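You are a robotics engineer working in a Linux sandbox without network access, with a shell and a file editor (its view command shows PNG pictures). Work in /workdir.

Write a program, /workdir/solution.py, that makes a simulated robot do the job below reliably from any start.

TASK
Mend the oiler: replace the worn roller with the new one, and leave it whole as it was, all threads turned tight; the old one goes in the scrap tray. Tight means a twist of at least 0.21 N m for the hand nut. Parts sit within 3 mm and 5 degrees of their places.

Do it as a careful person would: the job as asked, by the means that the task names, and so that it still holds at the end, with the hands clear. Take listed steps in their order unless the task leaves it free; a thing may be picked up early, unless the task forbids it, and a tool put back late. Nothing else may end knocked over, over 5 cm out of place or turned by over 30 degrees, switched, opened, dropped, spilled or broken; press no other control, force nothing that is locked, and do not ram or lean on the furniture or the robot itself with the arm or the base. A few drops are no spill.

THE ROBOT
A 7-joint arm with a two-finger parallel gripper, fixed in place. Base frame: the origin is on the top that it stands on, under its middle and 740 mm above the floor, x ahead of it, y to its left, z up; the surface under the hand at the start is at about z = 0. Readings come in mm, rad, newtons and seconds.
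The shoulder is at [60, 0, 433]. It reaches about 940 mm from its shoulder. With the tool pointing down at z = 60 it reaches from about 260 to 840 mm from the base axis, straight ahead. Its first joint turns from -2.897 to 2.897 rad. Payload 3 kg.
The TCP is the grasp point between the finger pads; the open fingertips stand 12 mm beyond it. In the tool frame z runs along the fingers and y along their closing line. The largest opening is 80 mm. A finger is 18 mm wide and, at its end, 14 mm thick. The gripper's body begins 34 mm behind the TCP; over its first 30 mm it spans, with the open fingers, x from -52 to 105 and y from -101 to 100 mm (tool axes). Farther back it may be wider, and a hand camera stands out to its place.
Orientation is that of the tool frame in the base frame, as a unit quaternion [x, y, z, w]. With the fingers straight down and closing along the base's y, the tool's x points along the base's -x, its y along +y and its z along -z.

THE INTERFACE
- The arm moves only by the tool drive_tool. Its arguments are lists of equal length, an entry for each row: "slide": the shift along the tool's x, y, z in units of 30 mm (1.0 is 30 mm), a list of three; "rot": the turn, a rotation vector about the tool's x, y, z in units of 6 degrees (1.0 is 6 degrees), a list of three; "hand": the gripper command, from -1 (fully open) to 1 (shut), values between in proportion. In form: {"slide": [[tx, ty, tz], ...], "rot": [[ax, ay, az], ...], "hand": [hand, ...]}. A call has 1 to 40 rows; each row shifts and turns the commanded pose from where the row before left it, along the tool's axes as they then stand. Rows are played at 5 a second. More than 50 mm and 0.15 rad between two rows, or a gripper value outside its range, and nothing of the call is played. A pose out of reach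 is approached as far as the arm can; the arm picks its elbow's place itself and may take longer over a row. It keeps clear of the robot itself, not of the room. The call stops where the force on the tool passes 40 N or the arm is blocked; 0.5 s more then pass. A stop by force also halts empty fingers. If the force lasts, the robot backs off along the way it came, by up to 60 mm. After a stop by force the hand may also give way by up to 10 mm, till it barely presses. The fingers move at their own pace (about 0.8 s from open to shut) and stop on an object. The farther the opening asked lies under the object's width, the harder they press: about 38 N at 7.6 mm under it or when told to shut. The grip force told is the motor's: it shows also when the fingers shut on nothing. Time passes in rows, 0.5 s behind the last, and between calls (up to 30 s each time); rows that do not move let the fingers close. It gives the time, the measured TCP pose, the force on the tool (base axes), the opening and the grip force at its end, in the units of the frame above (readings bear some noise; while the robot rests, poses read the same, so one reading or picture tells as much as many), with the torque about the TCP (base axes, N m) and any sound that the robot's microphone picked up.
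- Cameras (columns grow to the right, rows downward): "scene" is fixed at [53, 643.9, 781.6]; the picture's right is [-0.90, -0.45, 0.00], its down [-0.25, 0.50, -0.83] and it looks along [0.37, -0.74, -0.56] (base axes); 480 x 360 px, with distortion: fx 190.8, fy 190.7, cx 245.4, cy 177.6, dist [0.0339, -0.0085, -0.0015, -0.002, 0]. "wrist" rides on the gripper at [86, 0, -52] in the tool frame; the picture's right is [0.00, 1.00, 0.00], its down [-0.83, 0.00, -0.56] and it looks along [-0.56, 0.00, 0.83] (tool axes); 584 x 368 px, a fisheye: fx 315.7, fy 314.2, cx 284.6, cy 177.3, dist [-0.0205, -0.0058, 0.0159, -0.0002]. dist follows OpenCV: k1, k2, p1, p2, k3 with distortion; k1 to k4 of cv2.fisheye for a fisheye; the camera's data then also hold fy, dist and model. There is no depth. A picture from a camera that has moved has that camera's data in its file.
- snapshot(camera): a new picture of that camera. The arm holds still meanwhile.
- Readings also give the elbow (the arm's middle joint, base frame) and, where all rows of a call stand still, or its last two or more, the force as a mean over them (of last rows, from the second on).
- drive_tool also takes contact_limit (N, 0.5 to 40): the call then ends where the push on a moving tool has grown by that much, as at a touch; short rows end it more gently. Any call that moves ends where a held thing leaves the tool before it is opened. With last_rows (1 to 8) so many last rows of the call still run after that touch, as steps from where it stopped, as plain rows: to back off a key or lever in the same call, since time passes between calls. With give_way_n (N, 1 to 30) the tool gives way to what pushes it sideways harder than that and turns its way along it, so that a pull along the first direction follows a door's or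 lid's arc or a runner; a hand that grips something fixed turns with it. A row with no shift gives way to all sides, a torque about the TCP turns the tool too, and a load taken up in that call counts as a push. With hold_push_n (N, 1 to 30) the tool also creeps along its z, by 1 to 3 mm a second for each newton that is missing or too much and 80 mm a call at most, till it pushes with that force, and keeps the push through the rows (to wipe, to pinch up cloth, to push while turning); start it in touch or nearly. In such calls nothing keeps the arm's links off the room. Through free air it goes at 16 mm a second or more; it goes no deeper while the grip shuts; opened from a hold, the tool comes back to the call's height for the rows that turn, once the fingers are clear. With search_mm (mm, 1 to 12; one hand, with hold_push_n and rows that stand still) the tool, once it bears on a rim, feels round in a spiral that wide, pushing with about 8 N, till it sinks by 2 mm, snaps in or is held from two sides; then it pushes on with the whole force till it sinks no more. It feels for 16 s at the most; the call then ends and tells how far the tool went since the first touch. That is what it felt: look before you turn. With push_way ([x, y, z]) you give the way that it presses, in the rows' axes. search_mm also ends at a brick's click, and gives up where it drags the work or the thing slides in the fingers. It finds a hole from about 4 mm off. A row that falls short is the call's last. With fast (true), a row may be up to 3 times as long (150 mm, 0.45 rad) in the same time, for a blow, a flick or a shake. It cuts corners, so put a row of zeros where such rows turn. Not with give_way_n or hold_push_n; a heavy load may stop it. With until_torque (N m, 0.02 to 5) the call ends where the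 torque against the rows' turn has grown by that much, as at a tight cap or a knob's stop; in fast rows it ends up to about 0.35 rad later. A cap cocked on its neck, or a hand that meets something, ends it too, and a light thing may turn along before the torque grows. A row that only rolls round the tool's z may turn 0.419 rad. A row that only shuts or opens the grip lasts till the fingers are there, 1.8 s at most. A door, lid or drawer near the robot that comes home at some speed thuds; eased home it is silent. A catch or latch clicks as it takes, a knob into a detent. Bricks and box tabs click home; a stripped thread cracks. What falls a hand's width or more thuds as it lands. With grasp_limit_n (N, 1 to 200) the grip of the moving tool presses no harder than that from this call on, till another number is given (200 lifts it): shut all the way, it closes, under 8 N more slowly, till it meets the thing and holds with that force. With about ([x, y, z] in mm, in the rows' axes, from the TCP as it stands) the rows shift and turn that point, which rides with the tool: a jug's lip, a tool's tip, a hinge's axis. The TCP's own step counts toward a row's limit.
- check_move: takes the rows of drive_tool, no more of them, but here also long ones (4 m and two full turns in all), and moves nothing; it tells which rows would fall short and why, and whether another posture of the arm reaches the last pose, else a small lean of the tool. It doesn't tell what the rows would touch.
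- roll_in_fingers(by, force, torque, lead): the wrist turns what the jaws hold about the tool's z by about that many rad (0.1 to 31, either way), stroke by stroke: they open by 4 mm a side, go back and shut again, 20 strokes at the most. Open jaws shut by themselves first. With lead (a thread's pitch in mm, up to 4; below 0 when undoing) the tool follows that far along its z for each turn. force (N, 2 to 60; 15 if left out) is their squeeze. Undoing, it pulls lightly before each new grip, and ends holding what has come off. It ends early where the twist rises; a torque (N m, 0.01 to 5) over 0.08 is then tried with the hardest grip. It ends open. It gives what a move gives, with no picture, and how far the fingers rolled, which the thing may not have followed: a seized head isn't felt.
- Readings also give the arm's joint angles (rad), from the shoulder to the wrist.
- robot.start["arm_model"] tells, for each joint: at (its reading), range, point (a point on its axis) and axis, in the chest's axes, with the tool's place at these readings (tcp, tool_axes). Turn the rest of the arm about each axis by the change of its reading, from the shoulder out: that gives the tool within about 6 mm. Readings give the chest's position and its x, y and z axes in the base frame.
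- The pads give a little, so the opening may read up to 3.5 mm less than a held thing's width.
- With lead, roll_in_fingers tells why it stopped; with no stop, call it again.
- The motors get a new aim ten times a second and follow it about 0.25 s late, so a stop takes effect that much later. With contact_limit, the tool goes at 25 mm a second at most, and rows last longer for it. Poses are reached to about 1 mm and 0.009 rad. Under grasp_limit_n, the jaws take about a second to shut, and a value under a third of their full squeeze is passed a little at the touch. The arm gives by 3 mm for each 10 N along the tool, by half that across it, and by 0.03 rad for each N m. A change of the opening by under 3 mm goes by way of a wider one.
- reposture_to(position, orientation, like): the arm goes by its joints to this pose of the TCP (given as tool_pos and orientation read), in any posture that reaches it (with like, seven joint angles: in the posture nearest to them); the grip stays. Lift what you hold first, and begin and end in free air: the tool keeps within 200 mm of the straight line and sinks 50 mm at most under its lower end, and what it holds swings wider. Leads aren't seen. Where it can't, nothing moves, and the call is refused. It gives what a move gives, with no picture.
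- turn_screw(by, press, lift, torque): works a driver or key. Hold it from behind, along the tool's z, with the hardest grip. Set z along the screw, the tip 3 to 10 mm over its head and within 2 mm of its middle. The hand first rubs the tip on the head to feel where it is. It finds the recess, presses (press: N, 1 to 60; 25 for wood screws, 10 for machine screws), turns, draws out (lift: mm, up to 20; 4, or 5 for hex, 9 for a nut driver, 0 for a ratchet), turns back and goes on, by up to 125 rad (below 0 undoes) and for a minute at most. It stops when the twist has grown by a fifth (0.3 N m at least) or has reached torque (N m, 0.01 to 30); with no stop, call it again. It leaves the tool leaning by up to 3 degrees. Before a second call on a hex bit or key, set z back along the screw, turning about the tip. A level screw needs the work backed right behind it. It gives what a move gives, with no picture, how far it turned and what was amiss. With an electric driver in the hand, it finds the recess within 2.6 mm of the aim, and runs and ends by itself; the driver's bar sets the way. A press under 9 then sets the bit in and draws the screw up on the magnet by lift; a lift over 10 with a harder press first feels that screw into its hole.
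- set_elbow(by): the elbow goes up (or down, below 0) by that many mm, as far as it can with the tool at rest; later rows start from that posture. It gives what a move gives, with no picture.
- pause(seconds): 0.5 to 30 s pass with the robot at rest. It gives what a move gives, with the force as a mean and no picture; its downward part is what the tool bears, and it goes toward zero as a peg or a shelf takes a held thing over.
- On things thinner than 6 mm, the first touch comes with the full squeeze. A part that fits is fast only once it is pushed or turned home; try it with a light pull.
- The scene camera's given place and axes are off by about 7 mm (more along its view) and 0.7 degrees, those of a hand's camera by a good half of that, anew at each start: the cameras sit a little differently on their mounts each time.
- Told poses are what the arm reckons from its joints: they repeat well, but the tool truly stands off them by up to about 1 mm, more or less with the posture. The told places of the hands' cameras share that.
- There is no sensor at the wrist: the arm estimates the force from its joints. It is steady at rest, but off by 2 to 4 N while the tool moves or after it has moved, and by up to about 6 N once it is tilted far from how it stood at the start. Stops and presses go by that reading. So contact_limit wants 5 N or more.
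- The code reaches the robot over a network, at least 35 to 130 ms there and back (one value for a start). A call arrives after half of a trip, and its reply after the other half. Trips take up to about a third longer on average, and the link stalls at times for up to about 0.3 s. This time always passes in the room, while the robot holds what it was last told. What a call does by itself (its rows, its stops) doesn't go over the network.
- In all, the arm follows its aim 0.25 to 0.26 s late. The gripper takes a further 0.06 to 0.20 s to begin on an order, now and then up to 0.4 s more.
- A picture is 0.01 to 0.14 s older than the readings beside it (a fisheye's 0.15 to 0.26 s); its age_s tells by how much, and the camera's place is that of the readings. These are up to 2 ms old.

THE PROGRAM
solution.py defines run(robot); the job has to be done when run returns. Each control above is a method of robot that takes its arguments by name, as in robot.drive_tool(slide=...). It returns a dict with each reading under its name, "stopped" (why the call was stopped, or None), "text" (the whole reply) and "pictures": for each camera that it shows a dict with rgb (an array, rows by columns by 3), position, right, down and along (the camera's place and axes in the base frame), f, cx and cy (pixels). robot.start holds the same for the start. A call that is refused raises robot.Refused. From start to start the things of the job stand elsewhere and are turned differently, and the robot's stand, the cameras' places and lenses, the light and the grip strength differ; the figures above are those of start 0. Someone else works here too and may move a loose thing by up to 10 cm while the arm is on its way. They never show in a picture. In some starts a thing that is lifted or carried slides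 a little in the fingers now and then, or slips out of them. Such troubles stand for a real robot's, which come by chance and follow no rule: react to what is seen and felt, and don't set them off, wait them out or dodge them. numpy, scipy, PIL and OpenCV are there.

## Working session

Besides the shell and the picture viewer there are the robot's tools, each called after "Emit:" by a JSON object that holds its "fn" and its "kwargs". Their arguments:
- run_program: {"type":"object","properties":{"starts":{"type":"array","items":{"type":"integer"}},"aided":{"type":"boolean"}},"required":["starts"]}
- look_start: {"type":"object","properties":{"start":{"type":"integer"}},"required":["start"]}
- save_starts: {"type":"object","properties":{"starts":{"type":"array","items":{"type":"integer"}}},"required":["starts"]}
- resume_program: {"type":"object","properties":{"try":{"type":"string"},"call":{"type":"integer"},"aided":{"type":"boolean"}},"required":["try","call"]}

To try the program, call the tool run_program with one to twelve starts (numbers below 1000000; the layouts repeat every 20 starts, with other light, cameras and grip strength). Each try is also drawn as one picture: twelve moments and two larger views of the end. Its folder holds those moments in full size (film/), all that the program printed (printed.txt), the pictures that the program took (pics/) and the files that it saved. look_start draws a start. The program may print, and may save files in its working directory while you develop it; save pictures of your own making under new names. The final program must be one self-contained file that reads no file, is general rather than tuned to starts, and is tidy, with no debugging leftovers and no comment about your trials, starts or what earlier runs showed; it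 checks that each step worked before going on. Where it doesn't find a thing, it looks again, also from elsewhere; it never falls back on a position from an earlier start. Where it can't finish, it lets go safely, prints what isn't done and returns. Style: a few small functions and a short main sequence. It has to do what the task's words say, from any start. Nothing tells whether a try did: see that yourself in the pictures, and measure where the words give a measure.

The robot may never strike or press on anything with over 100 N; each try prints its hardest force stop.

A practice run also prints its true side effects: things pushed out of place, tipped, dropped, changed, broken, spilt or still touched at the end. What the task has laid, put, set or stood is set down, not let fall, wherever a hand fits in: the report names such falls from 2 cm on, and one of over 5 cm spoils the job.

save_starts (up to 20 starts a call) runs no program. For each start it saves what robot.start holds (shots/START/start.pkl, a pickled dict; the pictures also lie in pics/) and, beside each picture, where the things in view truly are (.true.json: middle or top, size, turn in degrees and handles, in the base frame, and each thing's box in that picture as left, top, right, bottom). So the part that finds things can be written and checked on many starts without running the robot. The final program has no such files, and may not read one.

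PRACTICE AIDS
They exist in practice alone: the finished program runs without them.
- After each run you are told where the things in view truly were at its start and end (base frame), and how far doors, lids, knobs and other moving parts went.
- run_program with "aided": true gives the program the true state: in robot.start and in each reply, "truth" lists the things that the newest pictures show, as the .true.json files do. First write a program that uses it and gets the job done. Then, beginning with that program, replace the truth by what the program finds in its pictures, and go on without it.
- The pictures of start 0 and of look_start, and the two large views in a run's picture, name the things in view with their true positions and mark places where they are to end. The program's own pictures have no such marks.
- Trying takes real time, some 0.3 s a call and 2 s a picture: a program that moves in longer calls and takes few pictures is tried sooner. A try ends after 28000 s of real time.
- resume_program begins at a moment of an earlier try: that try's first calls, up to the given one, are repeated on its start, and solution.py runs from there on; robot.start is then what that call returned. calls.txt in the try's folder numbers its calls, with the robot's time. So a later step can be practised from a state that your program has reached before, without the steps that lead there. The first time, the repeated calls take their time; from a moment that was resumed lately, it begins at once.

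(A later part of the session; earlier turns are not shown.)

```bash
cd /workdir && cat src/b_view.py src/d_site.py
```

```text
# ---------------------------------------------------------------- seeing

def bench_hue(warm, yellow):
    """The bench's colour: the commonest of the wooden hues, with the warmer ones counting for more."""
    counts, *edges = np.histogram2d(warm.ravel(), yellow.ravel(), (45, 55), ((-0.05, 0.4), (0.1, 0.65)))
    counts = cv2.GaussianBlur(counts, (0, 0), 1.5) * np.exp(12 * np.minimum(edges[0][1:, None], 0.28))
    return [ticks[k:k + 2].mean() for ticks, k in zip(edges, np.unravel_index(counts.argmax(), counts.shape))]


class View:
    """One picture of the hand camera. Colours are judged against that of the bench."""

    def __init__(self, picture, gap, tool):
        self.lens, self.gap, self.tool = picture, gap, tool
        self.told = pose(*picture["position"])
        axes = np.array([picture[name] for name in ("right", "down", "along")]).T
        self.told[:3, :3] = Rotation.from_matrix(axes).as_matrix()
        self.smooth = cv2.GaussianBlur(picture["rgb"].astype(np.float32), (0, 0), 0.9)
        self.tone = np.log(self.smooth + 45)
        self.mount(np.eye(4))

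    def mount(self, correction):
        """Take the camera to sit off its told place by this much."""
        self.camera = self.told @ correction
        self.blind = self.silhouette(fingers(self.gap), self.tool, 3)

    def pixels(self, points):
        """Where points, given in the camera's axes, lie in the picture."""
        lens = self.lens
        off_axis = np.hypot(points[..., 0], points[..., 1]) + 1e-9
        angle = np.minimum(np.arctan2(off_axis, points[..., 2]), 1.4)
        scale = angle * np.polyval([*lens["dist"][::-1], 1], angle ** 2) / off_axis
        return points[..., :2] * scale[..., None] * [lens["f"], lens["fy"]] + [lens["cx"], lens["cy"]]

    def on_level(self, pixels, height):
        """Where the rays through these pixels meet a level plane."""
        lens = self.lens
        matrix = np.array([[lens["f"], 0, lens["cx"]], [0, lens["fy"], lens["cy"]], [0, 0, 1]])
        flat = cv2.fisheye.undistortPoints(pixels.reshape(-1, 1, 2).astype(float), matrix, np.array(lens["dist"]))
        rays = np.c_[flat[:, 0], np.ones(len(flat))] @ self.camera[:3, :3].T
        drop = (height - self.camera[2, 3]) / np.minimum(rays[:, 2:], -1e-3)
        return self.camera[:2, 3] + rays[:, :2] * drop

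    def lookup(self, image, pixels, *layer):
        """The image's values at these pixels, and which of the pixels are in plain sight."""
        exact = np.rint(pixels).astype(int)
        inside = np.clip(exact, 2, np.array(image.shape[1::-1]) - 3)
        index = inside[..., 1], inside[..., 0]
        return image[index + layer], (exact == inside).all(-1) & ~self.blind[index]

    def silhouette(self, shape, place, margin):
        mask = np.zeros(self.tone.shape[:2], np.uint8)
        for solid in shape:
            pixels = self.pixels(apply(inv(self.camera) @ place, cloud([solid], solid.half.max() / 2)))
            cv2.fillConvexPoly(mask, cv2.convexHull(np.rint(pixels).astype(np.int32)), 1)
        return cv2.dilate(mask, np.ones((2 * margin + 1,) * 2, np.uint8)) > 0

    @cached_property
    def colours(self):
        red, green, blue = np.log(cv2.GaussianBlur(self.smooth, (0, 0), 0.8) + 4).transpose(2, 0, 1)
        warm, yellow = red - green, green - blue
        usual_warm, usual_yellow = bench_hue(warm, yellow)
        warm, yellow = warm - usual_warm, yellow - usual_yellow
        light = green - np.median(np.r_[green[np.hypot(warm, yellow) < 0.07], 4.8])
        bleached = (warm < -0.07) & (warm > -0.36) & (yellow > -0.6)
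        return {"wood": (warm > -0.07) & (warm < 0.13) & (yellow > -0.12) & (yellow < 0.2) & (light > -0.9),
                "red": (warm > 0.25) & (yellow < 0.2), "blue": yellow < -0.65,
                "cream": bleached & (light > -0.25), "metal": (bleached & (light > -0.8)) | (yellow > 0.25),
                "brown": (light < -0.6) & (warm > -0.15) & (warm < 0.2) & (yellow > -0.3) & (yellow < 0.2)}

    def patches(self, colour, height):
        """Each patch of a colour, taken to lie at this height: its pose, length, width and share of bench around."""
        mask = cv2.morphologyEx(np.uint8(self.colours[colour] & ~self.blind), cv2.MORPH_OPEN, np.ones((3, 3)))
        for rim in cv2.findContours(mask, cv2.RETR_EXTERNAL, cv2.CHAIN_APPROX_NONE)[0]:
            if len(rim) > 14:
                rim = rim[:, 0]
                (x, y), sides, yaw = cv2.minAreaRect(np.float32(self.on_level(rim, height)))
                outward = rim - rim.mean(0)
                wood, seen = self.lookup(self.colours["wood"] | self.colours["red"],
                                         rim + 8 * outward / norm(outward, axis=1)[:, None].clip(1))
                yield (pose(x, y, height, yaw + 90 * (sides[1] > sides[0])), max(sides), min(sides),
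                       (wood & seen).sum() / (seen.sum() + 1))

    def share_of(self, colour, shape, place):
        """How much of a shape's silhouette has this colour."""
        inside = self.silhouette(shape, place, 0) & ~self.blind
        return (inside & self.colours[colour]).sum() / (inside.sum() + 1)

    def project_edges(self, in_camera, points, tangents):
        pixels = self.pixels(apply(in_camera, points))
        normals = (self.pixels(apply(in_camera, points + 0.1 * tangents)) - pixels)[..., ::-1] * [1, -1]
        return pixels, normals / (norm(normals, axis=-1, keepdims=True) + 1e-9)

    @cached_property
    def edge_distance(self):
        """For each pixel and each of eight directions, how far off the nearest such edge is."""
        tone = cv2.GaussianBlur(self.tone - 0.6 * self.tone.mean(2, keepdims=True), (0, 0), 0.9)
        dx, dy = (cv2.Sobel(tone, cv2.CV_32F, *order) / 8 for order in ((1, 0), (0, 1)))
        angle = np.arctan2(2 * (dx * dy).sum(2), (dx * dx - dy * dy).sum(2)) / 2
        strength = 1e4 * np.sqrt((dx * dx + dy * dy).sum(2))
        edges = cv2.Canny(*((strength * f(angle)).astype(np.int16) for f in (np.cos, np.sin)),
                          110, 180, L2gradient=True) > 0
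        return np.dstack([cv2.distanceTransform(
            np.uint8(~(edges & (np.cos(2 * (angle - k * np.pi / 8)) > 0.75))), cv2.DIST_L2, 3) for k in range(8)])

    def support(self, in_camera, points, tangents, tolerance):
        """The share of an outline that lies on edges of the picture, for one pose or many."""
        pixels, normals = self.project_edges(in_camera, points, tangents)
        direction = np.rint(np.arctan2(normals[..., 1], normals[..., 0]) * 8 / np.pi).astype(int) % 8
        distance, seen = self.lookup(self.edge_distance, pixels, direction)
        hits = np.exp(-0.5 * (distance / tolerance) ** 2) * seen
        return hits.sum(-1) / (seen.sum(-1) + 0.1 * (~seen).sum(-1) + 1)

    def shows(self, shape, place, around=()):
        """The share of a shape's outline that the picture shows at this place."""
        in_camera = inv(self.camera) @ place
        return self.support(in_camera, *outline(shape, in_camera, around), 2)

    def match_edges(self, in_camera, shape, around, reach):
        """For the shape's edge points: the picture's nearest edge, its normal, and a weight."""
        points, tangents = outline(shape, in_camera, around)
        pixels, normals = self.project_edges(in_camera, points, tangents)
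        seen = self.lookup(self.blind, pixels)[1]
        points, pixels, normals = points[seen], pixels[seen], normals[seen]
        if not seen.any():
            return points, pixels, normals, np.zeros(0)
        offsets = np.arange(-reach - 1.5, reach + 1.6, 0.5)
        scan = pixels[:, None] + offsets[:, None] * normals[:, None]
        beside = normals[:, None, ::-1] * [1, -1]
        tone = sum(cv2.remap(self.tone, np.float32(scan + k * beside), None, cv2.INTER_LINEAR,
                             borderMode=cv2.BORDER_REPLICATE) for k in (-1.5, 0, 1.5)) / 3
        change = tone[:, 2:] - tone[:, :-2]
        change = norm(change - 0.6 * change.mean(2, keepdims=True), axis=2)
        before, here, after, offsets = change[:, :-2], change[:, 1:-1], change[:, 2:], offsets[2:-2]
        peaks = here * (here >= before) * (here >= after)
        best = (np.minimum(peaks, 0.12) * np.exp(-(offsets / reach) ** 2)).argmax(1)
        index = np.arange(len(points)), best
        finer = (before - after)[index] / np.minimum((before - 2 * here + after)[index], -1e-9)
        found = pixels + (offsets[best] + 0.25 * np.clip(finer, -1, 1))[:, None] * normals
        return points, found, normals, np.clip((peaks[index] - 0.014) / 0.04, 0, 1)


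def align(views, shape, in_camera, spread, reaches, around=(), start=0):
    """The numbers, each likely within its spread, for which in_camera(view, numbers) fits the edges."""
    numbers = start / spread
    for reach in reaches:
        matches = [view.match_edges(in_camera(view, numbers * spread), shape, around, reach) for view in views]

        def misfit(numbers):
            gaps = np.concatenate([
                weights * ((view.pixels(apply(in_camera(view, numbers * spread), points)) - found) * normals).sum(1)
                for view, (points, found, normals, weights) in zip(views, matches)])
            return np.r_[np.sign(gaps) * np.sqrt(np.log1p((4 * gaps / reach) ** 2)) * reach / 6, numbers]

        numbers = least_squares(misfit, numbers, max_nfev=12).x
    return numbers * spread


def refine(views, shape, place, spread, reaches, around=()):
    """The pose close to a place that fits the edges of the pictures."""
    return place @ nudge(align(views, shape, lambda view, step: inv(view.camera) @ place @ nudge(step),
                               spread, reaches, around))


def locate(view, shape, guess, spread, around=()):
    """The pose near the guess that best fits the picture, and the share of its outline that is found."""
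    spread, random = np.array(spread, float), np.random.default_rng(0)
    start = inv(view.camera) @ guess
    points, tangents = outline(shape, start, around)
    sparse = slice(None, None, len(points) // 250 + 1)
    blur = 150 * spread[:3].max() / norm(start[:3, 3])
    best = np.zeros((1, 6))
    for scale in (1, 0.5, 0.25, 0.12, 0.06):
        trials = np.r_[best, random.choice(best, 900) + scale * random.normal(size=(900, 6))]
        scores = view.support(start @ nudge(trials * spread), points[sparse], tangents[sparse], max(1.5, blur * scale))
        best = trials[np.argsort(0.004 * (trials ** 2).sum(1) - scores)[:25]]
    found = refine([view], shape, view.camera @ start @ nudge(best[0] * spread), spread, (5, 3, 2, 2), around)
    return found, view.shows(shape, found, around)


# ---------------------------------------------------------------- the work place

# patch, level: the size of the coloured patch that gives a thing away, and its height over the origin.
# postures: the ways it can lie on the bench, upright first. perches: ways it can come to lie on the oiler.
# turns: those that leave it looking the same. grips: the first suits the oiler.
# play: how it may shift and turn in the fingers. entry: how high over its seat it first meets the posts or studs.
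Kind = namedtuple("Kind", "shape colour patch level postures turns perches width grips play seat entry",
                  defaults=[None] * 6)
LEAN = 26
SPARE_GRIPS = [hand_pose(x, lean=lean, roll=roll) @ pose(z=-6 - abs(roll) / 9)
               for roll in (0, 12, -12, 22, -22) for lean in (LEAN, 12, 0, -10) for x in (0, -22, 22, -40, 40)
               if abs(lean * roll) < 400]
SPARE_GRIPS += [hand_pose(x, lean=lean, roll=roll) @ pose(z=-6 - abs(roll) / 6)
                for x in (22, 40, 48) for lean in (LEAN, 35, 44) for roll in (0, 12, -12, 22, -22)]
FELT = Kind(ROLLER, "cream", patch=(104, 40), level=0, turns=(0, 180),
            postures=[pose(z=21), pose(z=28, pitch=7), pose(z=28, pitch=-7)]
            + [pose(z=19.7, roll=roll) for roll in (72, 84, -84, -72)],
            perches=[pose(z=z, pitch=pitch) for z in (55, 85, 115) for pitch in (0, 20, -20)],
            width=39.7, grips=[hand_pose(-34, 0, 6.5, 0, LEAN)] + SPARE_GRIPS, play=(4, 0.5, 2, 3, 3, 0.5),
            seat=pose(z=37), entry=86)
HAND_NUT = Kind(NUT, "red", patch=(29, 24), level=2, turns=(0, 45, -45, 90, -90, 135, -135, 180),
                postures=[pose(z=10.5), pose(z=4.6, roll=180)] + [pose(0, 0, 13.2, 30 * k, 90) for k in range(12)],
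                perches=[pose(x, 0, 125) for x in range(-90, 91, 15)],
                width=27.1, grips=[hand_pose(z=5.5, lean=lean) for lean in (0, -25, 44)],
                play=(2, 0.5, 0.7, 0.5, 2, 0.01), seat=pose(80, 0, 124.5), entry=12.5)
OIL_BAR = Kind(BAR, "metal", patch=(184, 47), level=-26, turns=(0, 180),
               postures=[pose(z=35), pose(z=44, pitch=6), pose(z=44, pitch=-6)]
               + [pose(0, y * side, 17.6, roll=100 * side) for y in (0, -14, -26) for side in SIDES],
               perches=[pose(x, 0, 155, pitch=pitch) for x in (0, 15, -15) for pitch in (0, 8, -8)]
               + [pose(stud, 0, 140, swing) @ pose(-stud) for stud in (-80, 80) for swing in range(-90, 91, 12)],
               grips=[hand_pose(0, 0, 1, 0, LEAN), hand_pose(z=2)] + [hand_pose(0, 0, 0, 90, a) for a in (0, -25, 30)],
               width=29.8, play=(2, 0.5, 2, 0.5, 3, 3), seat=pose(z=137), entry=24)
KINDS = {
    "first nut": HAND_NUT._replace(seat=pose(-80, 0, 124.5)),
    "second nut": HAND_NUT,
    "oil bar": OIL_BAR,
    "pressure roller": FELT._replace(colour="blue", grips=[hand_pose(-5, 0, 6.5, 0, 8)] + SPARE_GRIPS,
                                     seat=pose(z=79), entry=44),
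    "worn roller": FELT._replace(colour="brown"),
    "new roller": FELT,
    "scrap tray": Kind(TRAY, "red", patch=(190, 120), level=30, turns=(0, 180), postures=[pose()]),
}
NUTS = ("first nut", "second nut")
CELL, CELLS = 5, 260
LEVELS = (280, 230, 180, 140, 110, 85, 65, 50, 38, 26, 14, 0)


def facing(T, turns, heading=None):
    """Of a symmetric thing's poses, the one nearest to a heading; by default, one that suits the wrist."""
    heading = bearing(T[:3, 3] - SHOULDER) + 30 if heading is None else heading
    return max((T @ pose(yaw=turn) for turn in turns), key=lambda T: T[:, 0] @ pose(yaw=heading)[:, 0])


def rest(name):
    """The height of a thing's origin when it stands upright on the bench."""
    return KINDS[name].postures[0][2, 3]


def held_by_end(in_hand):
    return norm(in_hand[:3, 3]) > 48


def locate_lying(view, name, guess):
    """Locate a thing that lies on the bench much as guessed: flat, rolling on its rim, or leaning on something."""
    shape, axes = KINDS[name].shape, abs(inv(guess) @ footing(guess))[:3, :3]
    flat, rolling, leaning = (4, 4, 0.5, 0.2, 0.2, 2), (4, 4, 0.5, 5, 0.2, 6), (4, 4, 2.5, 4, 3, 4)
    shift, turn = np.split(np.array(flat if tilt(guess) < 2 else rolling if shape is NUT else leaning), 2)
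    return locate(view, shape, guess, np.r_[axes @ shift, axes @ turn])


def find_posture(view, name, ground):
    """Of the ways that a thing can lie at a place, the one that fits the picture best, and its support.

    From above, an upturned nut shows all the edges of an upright one and more, so it wins a close call.
    """
    fits = [locate_lying(view, name, ground @ posture) for posture in KINDS[name].postures]
    return max(fits, key=lambda fit: fit[1] + 0.03 * (fit is fits[0]) + 0.2 * (fit[1] > 0.7 and tilt(fit[0]) > 160))


def widened(heights, margin):
    disc = cv2.getStructuringElement(cv2.MORPH_ELLIPSE, (2 * round(abs(margin) / CELL) + 1,) * 2)
    return (cv2.dilate if margin > 0 else cv2.erode)(heights, disc)


class Site:
    """What is known of the oiler, the loose things and the room around them."""

    def __init__(self, robot):
        self.arm = Arm(robot)
        self.correction = np.eye(4)
        self.oiler = None
        self.relief, self.votes = np.full((CELLS, CELLS), LEVELS[0], np.float32), np.zeros((CELLS, CELLS))
        self.seated = ["worn roller", "pressure roller", "oil bar", "first nut", "second nut"]
        self.loose, self.slack, self.barred = {}, dict.fromkeys(KINDS, 0), []
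        self.held, self.in_hand, self.gauged = None, None, False

    def seat(self, name):
        return self.oiler @ KINDS[name].seat

    def on_oiler(self, name):
        return name in self.seated or name in self.loose and self.loose[name][2, 3] > rest(name) + 20

    def holds(self):
        return self.held is not None and self.arm.gap > 8 and self.arm.reply["finger_force"] > 5

    def assembly(self, without=None):
        return sum((shifted(KINDS[name].shape, KINDS[name].seat[:3, 3]) for name in self.seated if name != without),
                   FRAME)

    def things(self, without=None):
        return [(self.assembly(), self.oiler)] + [(KINDS[name].shape, T) for name, T in self.loose.items()
                                                  if name != without]

    # ---- pictures

    def look(self):
        """Take a picture; if a thing is held, measure how it lies in the hand and blank it out."""
        picture = self.arm.robot.snapshot(camera="wrist")["pictures"]["wrist"]
        view = View(picture, self.arm.gap, self.arm.tool)
        view.mount(self.correction)
        self.camera_in_tool = inv(view.tool) @ view.camera
        if self.held:
            self.gauge(view)
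        return view

    def gauge(self, view):
        """A held thing may have slid, or swung about the line between the fingers."""
        if not self.holds():
            raise Mishap("it slipped out of the fingers")
        kind, fits = KINDS[self.held], []
        for swing, widen in [(0, 1), (0, 3)] + [(swing * side, 2) for swing in (10, 22, 35, 50) for side in SIDES]:
            fits.append(locate(view, kind.shape, view.tool @ pose(pitch=swing) @ self.in_hand,
                               widen * np.array(kind.play)))
            if fits[-1][1] > 0.65:
                break
        place, support = max(fits, key=lambda fit: fit[1] + 0.1 * (fit is fits[0]))
        self.gauged = support > 0.55
        if self.gauged:
            self.in_hand = inv(view.tool) @ place
        view.blind |= view.silhouette(kind.shape, view.tool @ self.in_hand, 4)

    def viewpoint(self, point, heading, lean, distance):
        """The hand pose from which the camera looks straight at a point."""
        camera = hand_pose(heading=heading, lean=lean) @ self.camera_in_tool
        return hand_pose(*(point - camera[:3, 3] - distance * camera[:3, 2]), heading, lean)

    def look_at(self, point, distance, turns=(0,), leans=(LEAN, 10, -5)):
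        """Look from the first free viewpoint; turns count from the direction away from the robot."""
        if not self.held:
            self.arm.unwind()
        for further, lean, turn in product((0, 100, 200), leans, turns):
            goal = self.viewpoint(point, bearing(point - SHOULDER) + turn, lean, distance + further)
            if self.headroom(goal, self.hand_points()) > 15 and self.arm.can_reach(goal):
                self.travel(goal)
                break
        return self.look()

    def look_across(self, point, distance, leans):
        """Look at a point of the oiler from one of its long sides."""
        side = bearing(facing(self.oiler, (90, -90))[:, 0]) - bearing(point - SHOULDER)
        return self.look_at(point, distance, (side, side + 180), leans)

    def spot_oiler(self, view):
        """Two red nuts, as far apart as the studs, with the oiler's outline under them."""
        nuts = [T[:3, 3] for T, length, width, _ in view.patches("red", 127) if 17 < width and length < 42]
        fits = [locate(view, self.assembly(), pose(*(a + b)[:2] / 2, yaw=bearing(a - b)), (5, 5, 5, 0.5, 0.5, 2))
                for a, b in combinations(nuts, 2) if abs(norm(a - b) - 160) < 14]
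        T, support = max(fits, key=lambda fit: fit[1], default=(None, 0))
        return facing(pose(*T[:2, 3], yaw=bearing(T[:, 0])), (0, 180)) if support > 0.45 else None

    def spot(self, name, view):
        """The pose on the bench in which the picture best shows a loose thing, and its support."""
        kind, heading = KINDS[name], bearing(self.loose[name][:, 0]) if name in self.loose else None
        others = [T[:2, 3] for other, T in self.loose.items() if other not in (name, "scrap tray")]
        fits = [find_posture(view, name, facing(footing(T), kind.turns, heading))
                for T, *size, bench in view.patches(kind.colour, rest(name) + kind.level)
                if np.allclose(size, kind.patch, rtol=0.22, atol=(5, 10)) and bench > 0.3
                and all(norm(T[:2, 3] - other) > 15 for other in others)]
        return max(fits, key=lambda fit: fit[1], default=(None, 0))

    def search(self, name):
        """Look for a loose thing where it last was, then in widening rounds; then look closely at how it lies."""
        last = footing(self.loose.get(name, self.oiler))
        rounds = [(last[:3, 3] + radius * pose(yaw=yaw)[:3, 0], 380, 0)
                  for radius, yaws in ((170, 90), (400, 45)) for yaw in range(0, 360, yaws)]
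        for point, distance, turn in [(last[:3, 3], 260, 0), (last[:3, 3], 400, -80)] + rounds:
            place, support = self.spot(name, self.look_at(point, distance, (turn, 80)))
            if support > 0.5:
                self.loose[name] = place
                view = self.look_at(place[:3, 3], 110 + KINDS[name].patch[0], (0, 70, -70, 140), (0, LEAN))
                closer, close_support = find_posture(view, name, footing(place))
                if close_support > 0.6 or support > 0.68:
                    self.loose[name] = closer if close_support > 0.6 else place
                    return
        self.loose[name] = last
        raise Mishap(f"the {name} was not found")

    def find_perch(self, name):
        """The pose of a part that has fallen onto the oiler and stayed there, or None."""
        kind, top, spread = KINDS[name], raised(self.oiler, 80)[:3, 3], np.array([6, 8, 10, 8, 8, 5])
        views = [self.look_across(top, 330, (LEAN, 10)), self.look_across(top, 230, (-10, 5))]

        def fit(perch):
            T = locate(views[0], kind.shape, self.oiler @ perch, spread)[0]
            T = refine(views, kind.shape, T, spread / 2, (10, 6, 4, 3, 2))
            return T, min(min(view.shows(kind.shape, T), view.share_of(kind.colour, kind.shape[:1], T))
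                          for view in views)

        fits = [(T, support) for T, support in map(fit, kind.perches)
                if support > 0.58 and all(norm((T - self.seat(other))[:3, 3]) > 12 for other in self.seated)]
        return max(fits, key=lambda fit: fit[1], default=[None])[0]

    # ---- room

    def cell(self, points):
        index = np.rint((points[..., :2] - self.oiler[:2, 3]) / CELL + CELLS / 2).astype(int).clip(0, CELLS - 1)
        return index[..., 0], index[..., 1]

    def carve(self, views):
        """Map how high unknown things may stand: there is air wherever the bench shows through.

        Bench that most pictures do not show may lie under a roof, and proves nothing.
        """
        ground = self.oiler[:2, 3] + CELL * (np.indices((CELLS, CELLS)).transpose(1, 2, 0) - CELLS / 2)

        def sight(view, level):
            clear = np.any([view.colours["wood"]] + [view.silhouette(*thing, 5) for thing in self.things()], 0)
            points = np.dstack([ground, np.full((CELLS, CELLS), level)])
            return view.lookup(cv2.medianBlur(np.uint8(clear), 3) > 0, view.pixels(apply(inv(view.camera), points)))

        for free, seen in (sight(view, 0) for view in views):
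            self.votes += seen * np.where(free, 2, -3)
        for view, level in product(views, LEVELS):
            eye, height = view.camera[:2, 3], view.camera[2, 3]
            behind = eye + (ground - eye) * height / max(1, height - level)
            free = np.all(sight(view, level), 0) & (self.votes[self.cell(behind)] > 0)
            self.relief[free] = np.minimum(self.relief[free], level)

    def heights(self, margin, without=None):
        """The height of everything on the bench, widened by a margin; one below zero trims the unknown things."""
        known = np.zeros_like(self.relief)
        for shape, place in self.things(without):
            points = apply(place, cloud(shape, 4))
            np.maximum.at(known, self.cell(points), points[:, 2])
        heights = np.maximum(widened(self.relief, margin), widened(known, max(margin, 0)))
        return np.where(heights > 0, heights + 3, -10)

    def distance_to(self, cells, points):
        return CELL * cv2.distanceTransform(np.uint8(~cells), cv2.DIST_L2, 3)[self.cell(points)]

    def hand_points(self, gap=None):
        """Points on the hand and on what it holds; a thing held near its end, or not made out, may swing."""
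        points = [hand_cloud(self.arm.opening if gap is None else gap, 12), cloud(WRIST, 30)]
        if self.held:
            swings = [0] if self.gauged and not held_by_end(self.in_hand) else range(-40, 41, 20)
            points += [apply(pose(pitch=swing) @ self.in_hand, cloud(KINDS[self.held].shape, 12)) for swing in swings]
        return np.vstack(points)

    def headroom(self, tools, points, margin=10, without=None):
        """How far the points, riding on each hand pose, stay above what is under them."""
        points = apply(np.array(tools), points)
        return (points[..., 2] - self.heights(margin, without)[self.cell(points)]).min(-1)

    def can_reach(self, goal):
        """Whether the arm gets to a pose with its forearm clear, and has not been stopped on its way there before."""
        return (all(norm(step_between(goal, T)) > 25 for T in self.barred)
                and self.headroom(wrist(goal), cloud(FOREARM, 20), -40) > -8 and self.arm.can_reach(goal))

    def travel(self, goal):
        """Go up, across over everything in the way, and down to the goal. A held thing is carried low."""
        low, high = sorted([self.arm.aim[2, 3], goal[2, 3]])
        start, above = (within_reach(raised(T, high - T[2, 3])) for T in (self.arm.aim, goal))
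        route = [start] + path(start, above, 20)
        lifts = maximum_filter1d(12 - self.headroom(route, self.hand_points(), 15), 5)
        if self.held:
            lifts = np.minimum(np.maximum.accumulate(lifts), np.maximum.accumulate(lifts[::-1])[::-1])
            self.arm.go(*map(raised, route, lifts.clip(low - high)), goal, step=25)
        else:
            self.arm.go(*(raised(T, max(0, *lifts)) for T in (start, above)), goal)


# ---------------------------------------------------------------- the survey

def find_oiler(site):
    """Turn the camera about; failing that, try again from above the bench that was seen."""
    arm = site.arm
    spot = arm.tool[:3, 3]
    for _ in range(3):
        bench = [spot[:2]]
        for turn in (None, 0, 70, -70, -110, 150):
            if turn is not None:
                arm.go(hand_pose(*spot[:2], 430, bearing(spot - SHOULDER) + turn, 10))
            view = site.look()
            site.oiler = site.spot_oiler(view)
            if site.oiler is not None:
                return
            bench += list(view.on_level(np.argwhere(view.colours["wood"])[::100, ::-1], 0))
        middle = np.median(bench, 0) - SHOULDER[:2]
        spot = SHOULDER + np.r_[middle * np.clip(norm(middle), 400, 550) / norm(middle), 0]
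    raise Mishap("the oiler was not found")


def calibrate(site, views):
    """Fit the oiler's place and the camera's true seat on the hand to several pictures; tell whether they agree."""
    shape, spread = site.assembly(), np.array([3, 3, 6, 0.6, 0.6, 0.6, 10, 10, 0.5, 0.05, 0.05, 3])
    corners = cloud(shape[:3], 300)
    sightings = [inv(view.camera) @ locate(view, shape, site.oiler, (12, 12, 8, 1, 1, 2))[0] for view in views]

    def in_camera(view, numbers):
        return inv(view.camera @ nudge(numbers[:6])) @ site.oiler @ nudge(numbers[6:])

    def misfit(numbers):
        return np.r_[np.ravel([view.pixels(apply(in_camera(view, numbers), corners)) - view.pixels(apply(T, corners))
                               for view, T in zip(views, sightings)]) / 4, numbers / spread / 3]

    rough = least_squares(misfit, np.zeros(12), loss="cauchy").x
    numbers = align(views, shape, in_camera, spread, (10, 6, 4, 3, 2, 2), start=rough)
    if np.median([view.shows(shape, view.camera @ in_camera(view, numbers)) for view in views]) < 0.5:
        return False
    site.correction, site.oiler = nudge(numbers[:6]), site.oiler @ nudge(numbers[6:])
    for view in views:
        view.mount(site.correction)
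    return True


def circle(site):
    """Pictures of the oiler from all round, far and near."""
    top, radial = raised(site.oiler, 110)[:3, 3], bearing(site.oiler[:3, 3] - SHOULDER)
    site.arm.go(raised(site.arm.aim, 20))
    for turn, lean, distance in ((-85, 25, 360), (0, 25, 360), (85, 25, 360), (170, 25, 360),
                                 (160, 5, 230), (70, 34, 190), (-10, 0, 220), (-80, 10, 210)):
        goal = site.viewpoint(top, radial + turn, lean, distance)
        if site.arm.can_reach(goal):
            site.arm.go(goal)
            yield site.look()


def survey(site):
    """Find the oiler, the new roller and the tray, and map the free room."""
    for _ in range(3):
        with suppress(Mishap):
            site.arm.unwind()
            find_oiler(site)
            views = list(circle(site))
            if views and calibrate(site, views):
                break
    else:
        raise Mishap("the oiler was not made out")
    for name, view in product(("new roller", "scrap tray"), views):
        if name not in site.loose and (sighting := site.spot(name, view))[1] > 0.5:
            site.loose[name] = sighting[0]
    site.carve(views)
    for name in {"new roller", "scrap tray"} - set(site.loose):
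        site.search(name)
```

```bash
cd /workdir && cat dev/debug.py dev/ed.py dev/ctx.sh; ls dev; ls runs | tail -30
```

```text
# ======== practice wrapper
import pickle as _pk, time as _tm, builtins as _bi, traceback as _tb
np.set_printoptions(suppress=True,precision=2,linewidth=250)
_S={'n':0,'t0':_tm.time(),'truth':None,'calls':0,'log':open('log.txt','w')}
def _l(*a): _bi.print(*a,file=_S['log']); _S['log'].flush()
def print(*a): _bi.print(*a); _l('PRINT',*a)
class _Spy:
    def __init__(s,r): s._r=r; s.start=r.start; s.Refused=r.Refused; s.last=r.start
    def __getattr__(s,k):
        f=getattr(s._r,k)
        def g(**kw):
            r=f(**kw); _S['calls']+=1
            if k=='snapshot':
                _S['truth']=r.get('truth'); p=dict(r['pictures'][kw['camera']]); p['truth']=r.get('truth'); p['gap']=s.last['finger_gap']
                p['T']=pose(*s.last['tool_pos']); p['T'][:3,:3]=Rotation.from_quat(s.last['orientation']).as_matrix()
                st=_S.get('site')
                if st: p['state']={a:getattr(st,a,None) for a in('correction','oiler','seated','loose','held','in_hand','slack')}
                p['rgb']=cv2.imencode('.webp',p['rgb'],[cv2.IMWRITE_WEBP_QUALITY,101])[1]
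                _pk.dump(p,open(f"v{_S['n']:03d}.pkl",'wb')); _l(f"       PIC {_S['n']}"); _S['n']+=1
            elif k=='check_move':
                if 'would fall short' in r['text']: _l('       check:',r['text'][:110])
            else:
                s.last=r; o={a:b for a,b in kw.items() if a not in('slide','rot','hand')}
                _l(f"{r['clock']:6.1f} #{_S['calls']} {k[:5]} n{len(kw.get('hand',[]))}",*o.values(),r['tool_pos'],'F',r['wrist_force'],'Tz',r['torque'][2],'gap',r['finger_gap'],r['finger_force'],(r['stopped'] or '')[:90],('OUT' if 'out of reach' in r['text'] else ''),'q37',r['joint angles'][2],r['joint angles'][6],np.round(r['joint angles'],1) if k!='drive_tool' or len(kw['hand'])>12 else '',[l[:150] for l in r['text'].split('\n') if 'sound' in l or 'heard' in l or 'rolled' in l or 'first touch' in l] or '')
            return r
        return g
def _p(T): return None if T is None else np.r_[T[:3,3],Rotation.from_matrix(T[:3,:3]).as_euler('ZYX',degrees=True)]
def _truth(name):
    name={'first nut':'hand nut','second nut':'hand nut'}.get(name,name)
    return [(t.get('centre'),t.get('yaw'),t.get('tilt')) for t in _S['truth'] or [] if t['name']==name]
_locate=locate
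def locate(view,shape,guess,spread,*a):
    T,q=_locate(view,shape,guess,spread,*a); nm={id(ROLLER):'ROLLER',id(BAR):'BAR',id(NUT):'NUT',id(TRAY):'TRAY'}.get(id(shape),'oiler')
    _S.setdefault('fits',[]).append((_S['n']-1,nm,guess,T,q,spread)); _pk.dump(_S['fits'],open('fits.pkl','wb'))
    if not _S.get('quiet'): _l('       locate',nm,_p(T),'moved',step_between(guess,T),'q',round(q,2))
    return T,q
_init=Site.__init__
def _i(s,r): _init(s,r); _S['site']=s
Site.__init__=_i
_gauge=Site.gauge
def _g(site,view):
    _gauge(site,view); _l('       INHAND',site.held,step_between(inv(KINDS[site.held].grips[0]),site.in_hand),'oil',_p(inv(site.oiler)@site.arm.tool@site.in_hand),'truth',_truth(site.held) or '')
Site.gauge=_g
def _wrap(fn):
    f=globals().get(fn)
    if f is None: return
    def g(site,*a,**k):
        _l('==',fn,[x for x in a if isinstance(x,str)],f"real {_tm.time()-_S['t0']:.0f}")
        try: r=f(site,*a,**k)
        except Mishap as e: _l('!! MISHAP in',fn,':',e); raise
        if fn=='calibrate': _l('   FIX',step_between(np.eye(4),site.correction),'OILER',_p(site.oiler))
        if fn=='survey': _l('   LOOSE',{n:_p(T) for n,T in site.loose.items()}); _pk.dump((site.relief,site.oiler[:2,3]-CELL*CELLS/2,site.heights(5)),open('relief.pkl','wb'))
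        if fn in('is_seated','off_seat'): _l('   SEATED',r)
        return r
    g.__name__=fn; globals()[fn]=g
for _f in 'find_oiler calibrate survey take park enter line_up hang_in slip_on unscrew is_seated off_seat tighten straddle recover persist'.split(): _wrap(_f)
_ho=height_over
def height_over(site,seat):
    h=_ho(site,seat); _l('   HEIGHT',round(h,1),'part',_p(inv(seat)@site.arm.tool@site.in_hand)); return h
_ti=tighten
def tighten(site,name):
    _ti(site,name)
    if not VERIFY: return
    arm=site.arm
    def yaw():
        site.look(); s=site.seat(name)[:2,3]
        return [(t[0][2],t[1]) for t in _truth(name) if norm(t[0][:2]-s)<10]
    y0=yaw(); straddle(site,name); arm.grip(0); arm.play([arm.aim]*3); t0=arm.reply['torque'][2]
    arm.spin(60); arm.play([arm.aim]*3); t1=arm.reply['torque'][2]; arm.grip(40); arm.play([arm.aim]*3); t2=arm.reply['torque'][2]; arm.feel(30,15)
    _l('   VERIFY',y0,yaw(),t0,t1,t2)
_fp=find_posture
def find_posture(view,name,ground):
    _S['quiet']=1; T,q=_fp(view,name,ground); _S['quiet']=0
    _l('   POSTURE',name,_p(T),round(q,2),'truth',_truth(name)); return T,q
VERIFY=True
_run=run
def run(robot):
    try: _run(_Spy(robot))
    except Exception: _l(_tb.format_exc()); raise
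    _bi.print('END real',round(_tm.time()-_S['t0']),'cpu',round(_tm.process_time()))
def sub(f,a,b):
    f='/workdir/src/'+{'a':'a_base','b':'b_view','c':'c_arm','d':'d_site','e':'e_job'}[f]+'.py' if len(f)==1 else f
    s=open(f).read(); assert s.count(a)==1,(f,a,s.count(a)); open(f,'w').write(s.replace(a,b))
def between(f,a,b,new):
    f='/workdir/src/'+{'a':'a_base','b':'b_view','c':'c_arm','d':'d_site','e':'e_job'}[f]+'.py' if len(f)==1 else f
    s=open(f).read(); assert s.count(a)==1,(f,a,s.count(a)); i=s.index(a); j=s.index(b,i+1) if b else len(s); open(f,'w').write(s[:i]+new+s[j:])
#!/bin/sh
# ctx.sh run pattern occurrence before after width
grep -v "check:" /workdir/runs/$1/log.txt | sed 's/stopped in row \([0-9]*\): the force on the tool changed by.*q37/CONTACT@\1 q37/; s/  */ /g; s/; the commanded.*q37/ q37/' > /tmp/l.txt
n=$(grep -n -F "$2" /tmp/l.txt | sed -n "${3:-1}p" | cut -d: -f1); sed -n "$((n-${4:-10})),$((n+${5:-10}))p" /tmp/l.txt | cut -c1-${6:-200}
blk.sh
cam.py
ctx.sh
debug.py
drops.py
e1.py
e10.py
e11.py
e12.py
e13.py
e14.py
e15.py
e16.py
e2.py
e3.py
e4.py
e5.py
e50.py
e6.py
e7.py
e8.py
e9.py
ed.py
exp_drop.py
exp_dropbar.py
exp_flip.py
exp_nut.py
exp_reach.py
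exp_stuck.py
fit0.py
fits.py
fix7.pkl
g1.py
hists.pkl
lib0.py
lib1.py
lib2.py
moved.py
p1.py
p2.py
p3.py
p4.py
p5.py
prep.py
rel.py
rel2.py
resume.pkl
sec.sh
show.py
slips.py
t1.py
t10.py
t11.py
t12.py
t13.py
t14.py
t15.py
t16.py
t17.py
t18.py
t19.py
t2.py
t20.py
t21.py
t22.py
t23.py
t24.py
t25.py
t26.py
t27.py
t28.py
t29.py
t3.py
t30.py
t31.py
t32.py
t33.py
t34.py
t35.py
t36.py
t4.py
t40.py
t41.py
t42.py
t43.py
t5.py
t6.py
t7.py
t8.py
t9.py
v.py
031_start133
031_start134
031_start135
031_start136
031_start137
031_start138
031_start139
031_start140
031_start141
031_start142
032_start200
032_start201
032_start202
032_start203
032_start204
032_start205
032_start206
032_start207
032_start208
032_start209
032_start210
032_start211
033_start143
033_start144
033_start145
033_start146
033_start147
033_start148
033_start151
033_start209
```

```bash
cd /workdir && dev/ctx.sh 033_start143 "stuck on the way" 1 45 60 220; cat dev/exp_stuck.py; cat dev/prep.py
```

```text
 451.3 #243 drive n1 [195.0, -386.7, 26.5] F [-0.7, -0.1, 4.7] Tz 0.07 gap 39.5 48.0 q37 0.049 -0.185 
 454.4 #244 drive n12 35 [194.4, -386.2, 70.9] F [0.0, 0.0, -1.4] Tz 0.04 gap 39.5 47.4 q37 0.014 -0.227 
 PIC 34
 locate ROLLER [ 194.06 -387.64 66.09 89.52 -0.08 0.38] moved [ 0.31 0.04 0.89 0.35 0.24 -0.16] q 0.78
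 INHAND worn roller [-35.46 0.33 1.69 0.35 0.19 -0.22] oil [-162.24 99.33 66.08 179.81 -0.08 0.38] truth [([195.0, -390.0, 66.0], -90.0, 0)]
 463.9 #247 drive n37 [184.4, -814.7, 76.0] F [1.0, -0.5, -2.7] Tz -0.03 gap 39.5 47.2 q37 0.347 -2.473 [-1.6 1.3 0.3 1. -0.8 0.4 -2.5] 
 PIC 35
 locate ROLLER [ 183.9 -816.4 70.36 86.98 -0.06 4.43] moved [-0.25 0.1 -0.84 4.36 -0.32 0.23] q 0.77
 INHAND worn roller [-35.72 0.44 0.86 4.72 -0.14 -0. ] oil [266.57 91.35 70.36 177.27 -0.06 4.43] truth [([185.0, -818.0, 70.0], -93.0, 5)]
 locate TRAY [ 183.62 -823.8 -0.67 -93.19 0.21 -0.16] moved [-2.57 1.25 -0.12 0. 0.09 0.24] q 0.76
 465.8 #249 drive n2 [185.4, -812.7, 70.5] F [2.8, -1.1, -1.3] Tz -0.05 gap 39.5 46.8 q37 0.393 -2.506 
 468.8 #250 drive n12 8 [184.5, -813.1, 31.4] F [1.0, -1.7, 2.9] Tz 0.03 gap 39.5 46.9 q37 0.389 -2.55 
 469.9 #251 drive n1 [184.7, -812.7, 30.0] F [0.0, -1.0, 0.9] Tz 0.05 gap 57.5 0.0 q37 0.389 -2.55 
 472.5 #252 drive n10 15 [182.6, -812.5, 59.4] F [-0.4, -1.5, 1.6] Tz 0.08 gap 57.5 0.0 q37 0.384 -2.522 
== persist ['new roller'] real 510
== take ['new roller'] real 510
 478.3 #255 drive n25 [59.1, -202.8, 98.6] F [-0.5, 1.5, 3.9] Tz -0.04 gap 57.5 0.0 q37 -0.197 0.003 [-1.3 0.3 -0.2 3. -0.5 0.3 0. ] 
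 479.5 #256 drive n1 [59.0, -202.8, 98.5] F [-1.4, 1.0, 4.3] Tz -0.07 gap 59.3 0.1 q37 -0.197 0.003 
 PIC 36
 locate ROLLER [ 76.29 -231.43 21.49 -56.26 -0.02 -0.09] moved [-0.49 -0.6 0.9 0.03 -0.03 0.14] q 0.87
 481.2 #258 drive n2 [57.8, -203.1, 93.0] F [2.0, 2.4, 3.9] Tz -0.04 gap 59.3 0.0 q37 -0.206 0.012 
 485.0 #259 drive n16 10 [57.9, -202.9, 28.6] F [0.1, 2.1, 2.8] Tz -0.01 gap 59.3 0.0 q37 -0.25 0.087 [-1.3 0.6 -0.2 2.8 -0.6 0.1 0.1] 
 486.5 #260 drive n1 [57.7, -202.8, 28.7] F [-1.1, 2.8, 2.7] Tz -0.02 gap 39.5 48.0 q37 -0.248 0.086 
 489.6 #261 drive n13 35 [58.7, -202.6, 72.8] F [1.5, 1.5, -2.2] Tz 0.16 gap 39.5 47.7 q37 -0.225 0.035 [-1.3 0.4 -0.2 2.9 -0.6 0.3 0. ] 
 PIC 37
 locate ROLLER [ 77.51 -231.16 65.37 -56.26 0.26 -0.27] moved [ 0.32 0.33 0.82 -0.19 -0.16 0.01] q 0.8
 INHAND new roller [ 0.25 -0.08 -0.71 -0.27 -0.11 0.24] oil [-318.12 -18.02 65.36 34.03 0.26 -0.27] truth [([78.0, -231.0, 65.0], -56.0, 0)]
== enter [] real 524
== line_up [] real 524
 495.4 #264 drive n23 [94.7, -515.3, 145.1] F [1.3, 0.6, -0.4] Tz 0.02 gap 39.5 47.3 q37 -0.005 0.037 [-1.5 0.6 -0. 2. 0. 1. 0. ] 
 PIC 38
 locate ROLLER [ 94.6 -549.1 137.72 -90.27 1.19 -2.3 ] moved [-0.46 0.18 -0.22 -2.19 1.4 -0.11] q 0.78
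 INHAND new roller [-0.21 0.1 -0.93 -2.46 1.28 0.13] oil [ -0.28 0.69 137.72 0.02 1.19 -2.3 ] truth [([95.0, -549.0, 137.0], -90.0, 3)]
 locate oiler [ 93.54 -549.41 0.41 -90.23 0.09 -0.01] moved [ 0.04 -0.37 0.41 -0.01 0.09 0.06] q 0.71
== hang_in [] real 533
 497.7 #267 drive n3 [93.8, -515.6, 138.4] F [0.9, 0.4, -1.3] Tz -0.01 gap 39.5 47.5 q37 0.009 -0.01 
 499.5 #268 drive n6 8 [94.1, -515.8, 127.5] F [1.0, 1.0, 0.9] Tz -0.02 gap 39.3 45.6 q37 0.007 -0.012 
 501.7 #269 drive n13 5 [93.8, -514.2, 127.5] F [1.1, -2.3, 0.2] Tz -0.01 gap 39.3 45.8 CONTACT@8 q37 0.007 -0.012 [-1.5 0.6 0. 2. 0.1 0.9 -0. ] 
 503.2 #270 drive n5 10 [93.8, -516.9, 125.6] F [3.4, -0.6, 1.1] Tz 0.15 gap 39.3 46.5 q37 0.003 -0.012 
 504.4 #271 drive n3 10 [94.3, -516.2, 119.3] F [4.0, -0.5, 0.8] Tz 0.0 gap 39.3 46.4 q37 0.003 -0.01 
 PIC 39
 locate ROLLER [ 94.41 -550.12 111.9 -89.94 1.21 -3.19] moved [-0.02 -0.1 -0.71 -3.24 1.17 0.29] q 0.71
 INHAND new roller [-0.25 -0.04 -1.64 -5.7 2.45 0.43] oil [ 0.75 0.5 111.9 0.35 1.21 -3.19] truth [([96.0, -550.0, 110.0], -90.0, 4)]
 HEIGHT 77.1 part [ 0.75 0.5 74.9 0.35 1.21 -3.19]
 506.5 #273 drive n19 10 [94.4, -516.1, 103.6] F [3.2, 1.5, -1.5] Tz -0.08 gap 39.3 46.1 CONTACT@5 q37 0.002 -0.019 [-1.5 0.7 0. 2. 0.1 0.9 -0. ] 
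PRINT The new roller: it stuck on the way down.
== recover ['new roller'] real 543
 508.0 #274 drive n18 25 [94.2, -516.3, 109.3] F [2.6, -0.8, -3.1] Tz -0.02 gap 39.3 46.5 CONTACT@5 q37 -0.002 -0.024 [-1.5 0.7 -0. 2. 0.1 0.9 -0. ] 
== enter [] real 544
== line_up [] real 544
 508.9 #276 drive n7 [94.4, -516.2, 109.9] F [1.2, -0.1, -0.5] Tz -0.06 gap 39.3 46.3 stopped in row 2: the force on the tool passed its limit at 50 N (the readings are from af q37 -0.005 -0.026 
!! MISHAP in line_up : the arm was stopped on its way
!! MISHAP in enter : the arm was stopped on its way
PRINT The new roller: the arm was stopped on its way.
== recover ['new roller'] real 545
 510.2 #277 drive n17 25 [94.4, -516.5, 110.6] F [0.6, -0.2, 0.9] Tz -0.02 gap 39.3 46.4 CONTACT@4 q37 -0.009 -0.028 [-1.5 0.7 -0. 2. 0.1 0.9 -0. ] 
== enter [] real 546
== line_up [] real 546
 511.5 #279 drive n7 [94.4, -516.4, 112.1] F [0.4, 0.5, -1.9] Tz -0.04 gap 39.3 46.6 stopped in row 2: the force on the tool passed its limit at 53 N (the readings are from af q37 -0.012 -0.03 
!! MISHAP in line_up : the arm was stopped on its way
!! MISHAP in enter : the arm was stopped on its way
PRINT The new roller: the arm was stopped on its way.
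== recover ['new roller'] real 547
 512.8 #280 drive n16 25 [94.4, -516.4, 112.2] F [0.2, -0.2, -2.1] Tz -0.04 gap 39.3 46.1 CONTACT@4 q37 -0.016 -0.031 [-1.5 0.7 -0. 2. 0.1 0.9 -0. ] 
== enter [] real 548
== line_up [] real 548
 513.8 #282 drive n7 [94.4, -516.3, 112.2] F [0.4, 0.3, -2.4] Tz -0.04 gap 39.3 46.0 stopped in row 2: the force on the tool passed its limit at 44 N (the readings are from af q37 -0.019 -0.033 
!! MISHAP in line_up : the arm was stopped on its way
!! MISHAP in enter : the arm was stopped on its way
PRINT The new roller: the arm was stopped on its way.
== recover ['new roller'] real 549
 515.0 #283 drive n16 25 [94.4, -516.3, 112.2] F [0.7, -0.2, -0.8] Tz 0.0 gap 39.3 46.2 CONTACT@3 q37 -0.021 -0.035 [-1.5 0.7 -0. 2. 0.1 0.9 -0. ] 
== enter [] real 550
== line_up [] real 550
 516.1 #285 drive n7 [94.4, -516.4, 112.5] F [1.3, -0.6, -2.4] Tz 0.03 gap 39.3 46.6 stopped in row 2: the force on the tool passed its limit at 46 N (the readings are from af q37 -0.024 -0.035 
!! MISHAP in line_up : the arm was stopped on its way
!! MISHAP in enter : the arm was stopped on its way
PRINT The new roller: the arm was stopped on its way.
== recover ['new roller'] real 551
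 517.5 #286 drive n16 25 [94.4, -516.1, 112.6] F [1.1, 0.0, -2.0] Tz 0.06 gap 39.3 46.5 CONTACT@4 q37 -0.028 -0.037 [-1.5 0.7 -0. 2. 0.1 0.9 -0. ] 
== enter [] real 552
== line_up [] real 552
 518.5 #288 drive n7 [94.4, -516.1, 113.0] F [1.6, -0.1, -2.8] Tz 0.06 gap 39.3 46.1 stopped in row 2: the force on the tool passed its limit at 45 N (the readings are from af q37 -0.03 -0.038 
!! MISHAP in line_up : the arm was stopped on its way
!! MISHAP in enter : the arm was stopped on its way
PRINT The new roller: the arm was stopped on its way.
== recover ['new roller'] real 553
 519.7 #289 drive n16 25 [94.7, -516.3, 113.3] F [0.4, 0.0, -5.2] Tz -0.04 gap 39.3 46.1 CONTACT@3 q37 -0.033 -0.038 [-1.5 0.7 -0. 2. 0.1 0.9 -0. ] 
== enter [] real 554
== line_up [] real 554
 521.0 #291 drive n7 [94.7, -516.4, 115.4] F [-1.3, 5.3, 2.4] Tz 0.0 gap 39.3 45.7 stopped in row 2: the force on the tool passed its limit at 54 N (the readings are from af q37 -0.037 -0.042 
!! MISHAP in line_up : the arm was stopped on its way
!! MISHAP in enter : the arm was stopped on its way
PRINT The new roller: the arm was stopped on its way.
== recover ['new roller'] real 555
 522.3 #292 drive n15 25 [94.7, -516.4, 115.4] F [-0.9, 1.1, -0.9] Tz 0.0 gap 39.3 45.8 CONTACT@4 q37 -0.042 -0.044 [-1.5 0.7 -0. 2. 0.1 0.9 -0. ] 
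== enter [] real 557
== line_up [] real 557
 523.3 #294 drive n7 [94.5, -516.4, 118.6] F [-1.9, 11.6, 21.5] Tz -0.05 gap 39.3 46.5 stopped in row 2: the force on the tool passed its limit at 70 N (the readings are from af q37 -0.045 -0.049 
!! MISHAP in line_up : the arm was stopped on its way
!! MISHAP in enter : the arm was stopped on its way
PRINT The new roller: the arm was stopped on its way.
!! MISHAP in persist : the new roller could not be dealt with
== park [] real 558
 525.6 #297 drive n17 [94.5, -516.4, 118.6] F [-1.2, -0.2, -4.0] Tz -0.09 gap 39.3 46.9 stopped in row 3: the force on the tool passed its limit at 43 N (the readings are from af q37 -0.047 -0.051 [-1.5 0.7 -0. 2. 0.1 0.
!! MISHAP in park : the arm was stopped on its way

def restore(robot):
    site=Site(robot); site.__dict__.update(_pk.load(open('/workdir/dev/resume.pkl','rb'))); site.arm.opening=0 if site.held else site.arm.gap
    return site
def _run(robot):
    arm=Arm(robot); _l(robot.start['joint angles'], list(robot.start))
    robot.start['arm_model']={'range':[[-2.86234, 2.86234], [-1.72788, 1.72788], [-2.86234, 2.86234], [0.10472, 3.03687], [-2.86234, 2.86234], [-0.57596, 3.12414], [-3.64774, 2.07694]]}
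    arm.opening=arm.gap
    arm.unwind(); _l(arm.reply['joint angles'],arm.reply['text'])
# prep.py run pic  -> resume.pkl (site state just at that picture)
from rel2 import *
run,n=sys.argv[1],int(sys.argv[2]); site,vs=survey_views(run); site.carve(vs); v=getview(run,n)
st=dict(v.state); st.update(relief=site.relief,votes=site.votes,camera_in_tool=inv(v.tool)@v.camera,gauged=True)
pickle.dump(st,open('/workdir/dev/resume.pkl','wb')); print(st['seated'],list(st['loose']),st['held'])
```

```bash
cd /workdir && sed -n '268,277p' runs/033_start143/calls.txt | cut -c1-200; grep -l "stuck on the way" runs/*/log.txt | while read f; do echo $f $(grep -c "stuck on the way" $f); done
```

```text
268 499.5 s drive_tool
269 501.7 s drive_tool
270 503.2 s drive_tool
271 504.4 s drive_tool
272 504.4 s snapshot
273 506.5 s drive_tool
274 508.0 s drive_tool
275 508.0 s check_move
276 508.9 s drive_tool
277 510.2 s drive_tool
runs/012_start14/log.txt 2
runs/012_start4/log.txt 5
runs/012_start5/log.txt 4
runs/012_start7/log.txt 5
runs/015_start0/log.txt 2
runs/015_start1/log.txt 1
runs/015_start11/log.txt 6
runs/015_start13/log.txt 1
runs/015_start14/log.txt 1
runs/015_start19/log.txt 5
runs/015_start3/log.txt 2
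runs/015_start4/log.txt 2
runs/015_start5/log.txt 1
runs/015_start8/log.txt 3
runs/015_start9/log.txt 4
runs/016_start15/log.txt 1
runs/021_start37/log.txt 1
runs/023_start49/log.txt 1
runs/025_start73/log.txt 1
runs/028_start84/log.txt 1
runs/029_start91/log.txt 1
runs/029_start93/log.txt 1
runs/031_start134/log.txt 1
runs/033_start143/log.txt 1
runs/033_start146/log.txt 1
```

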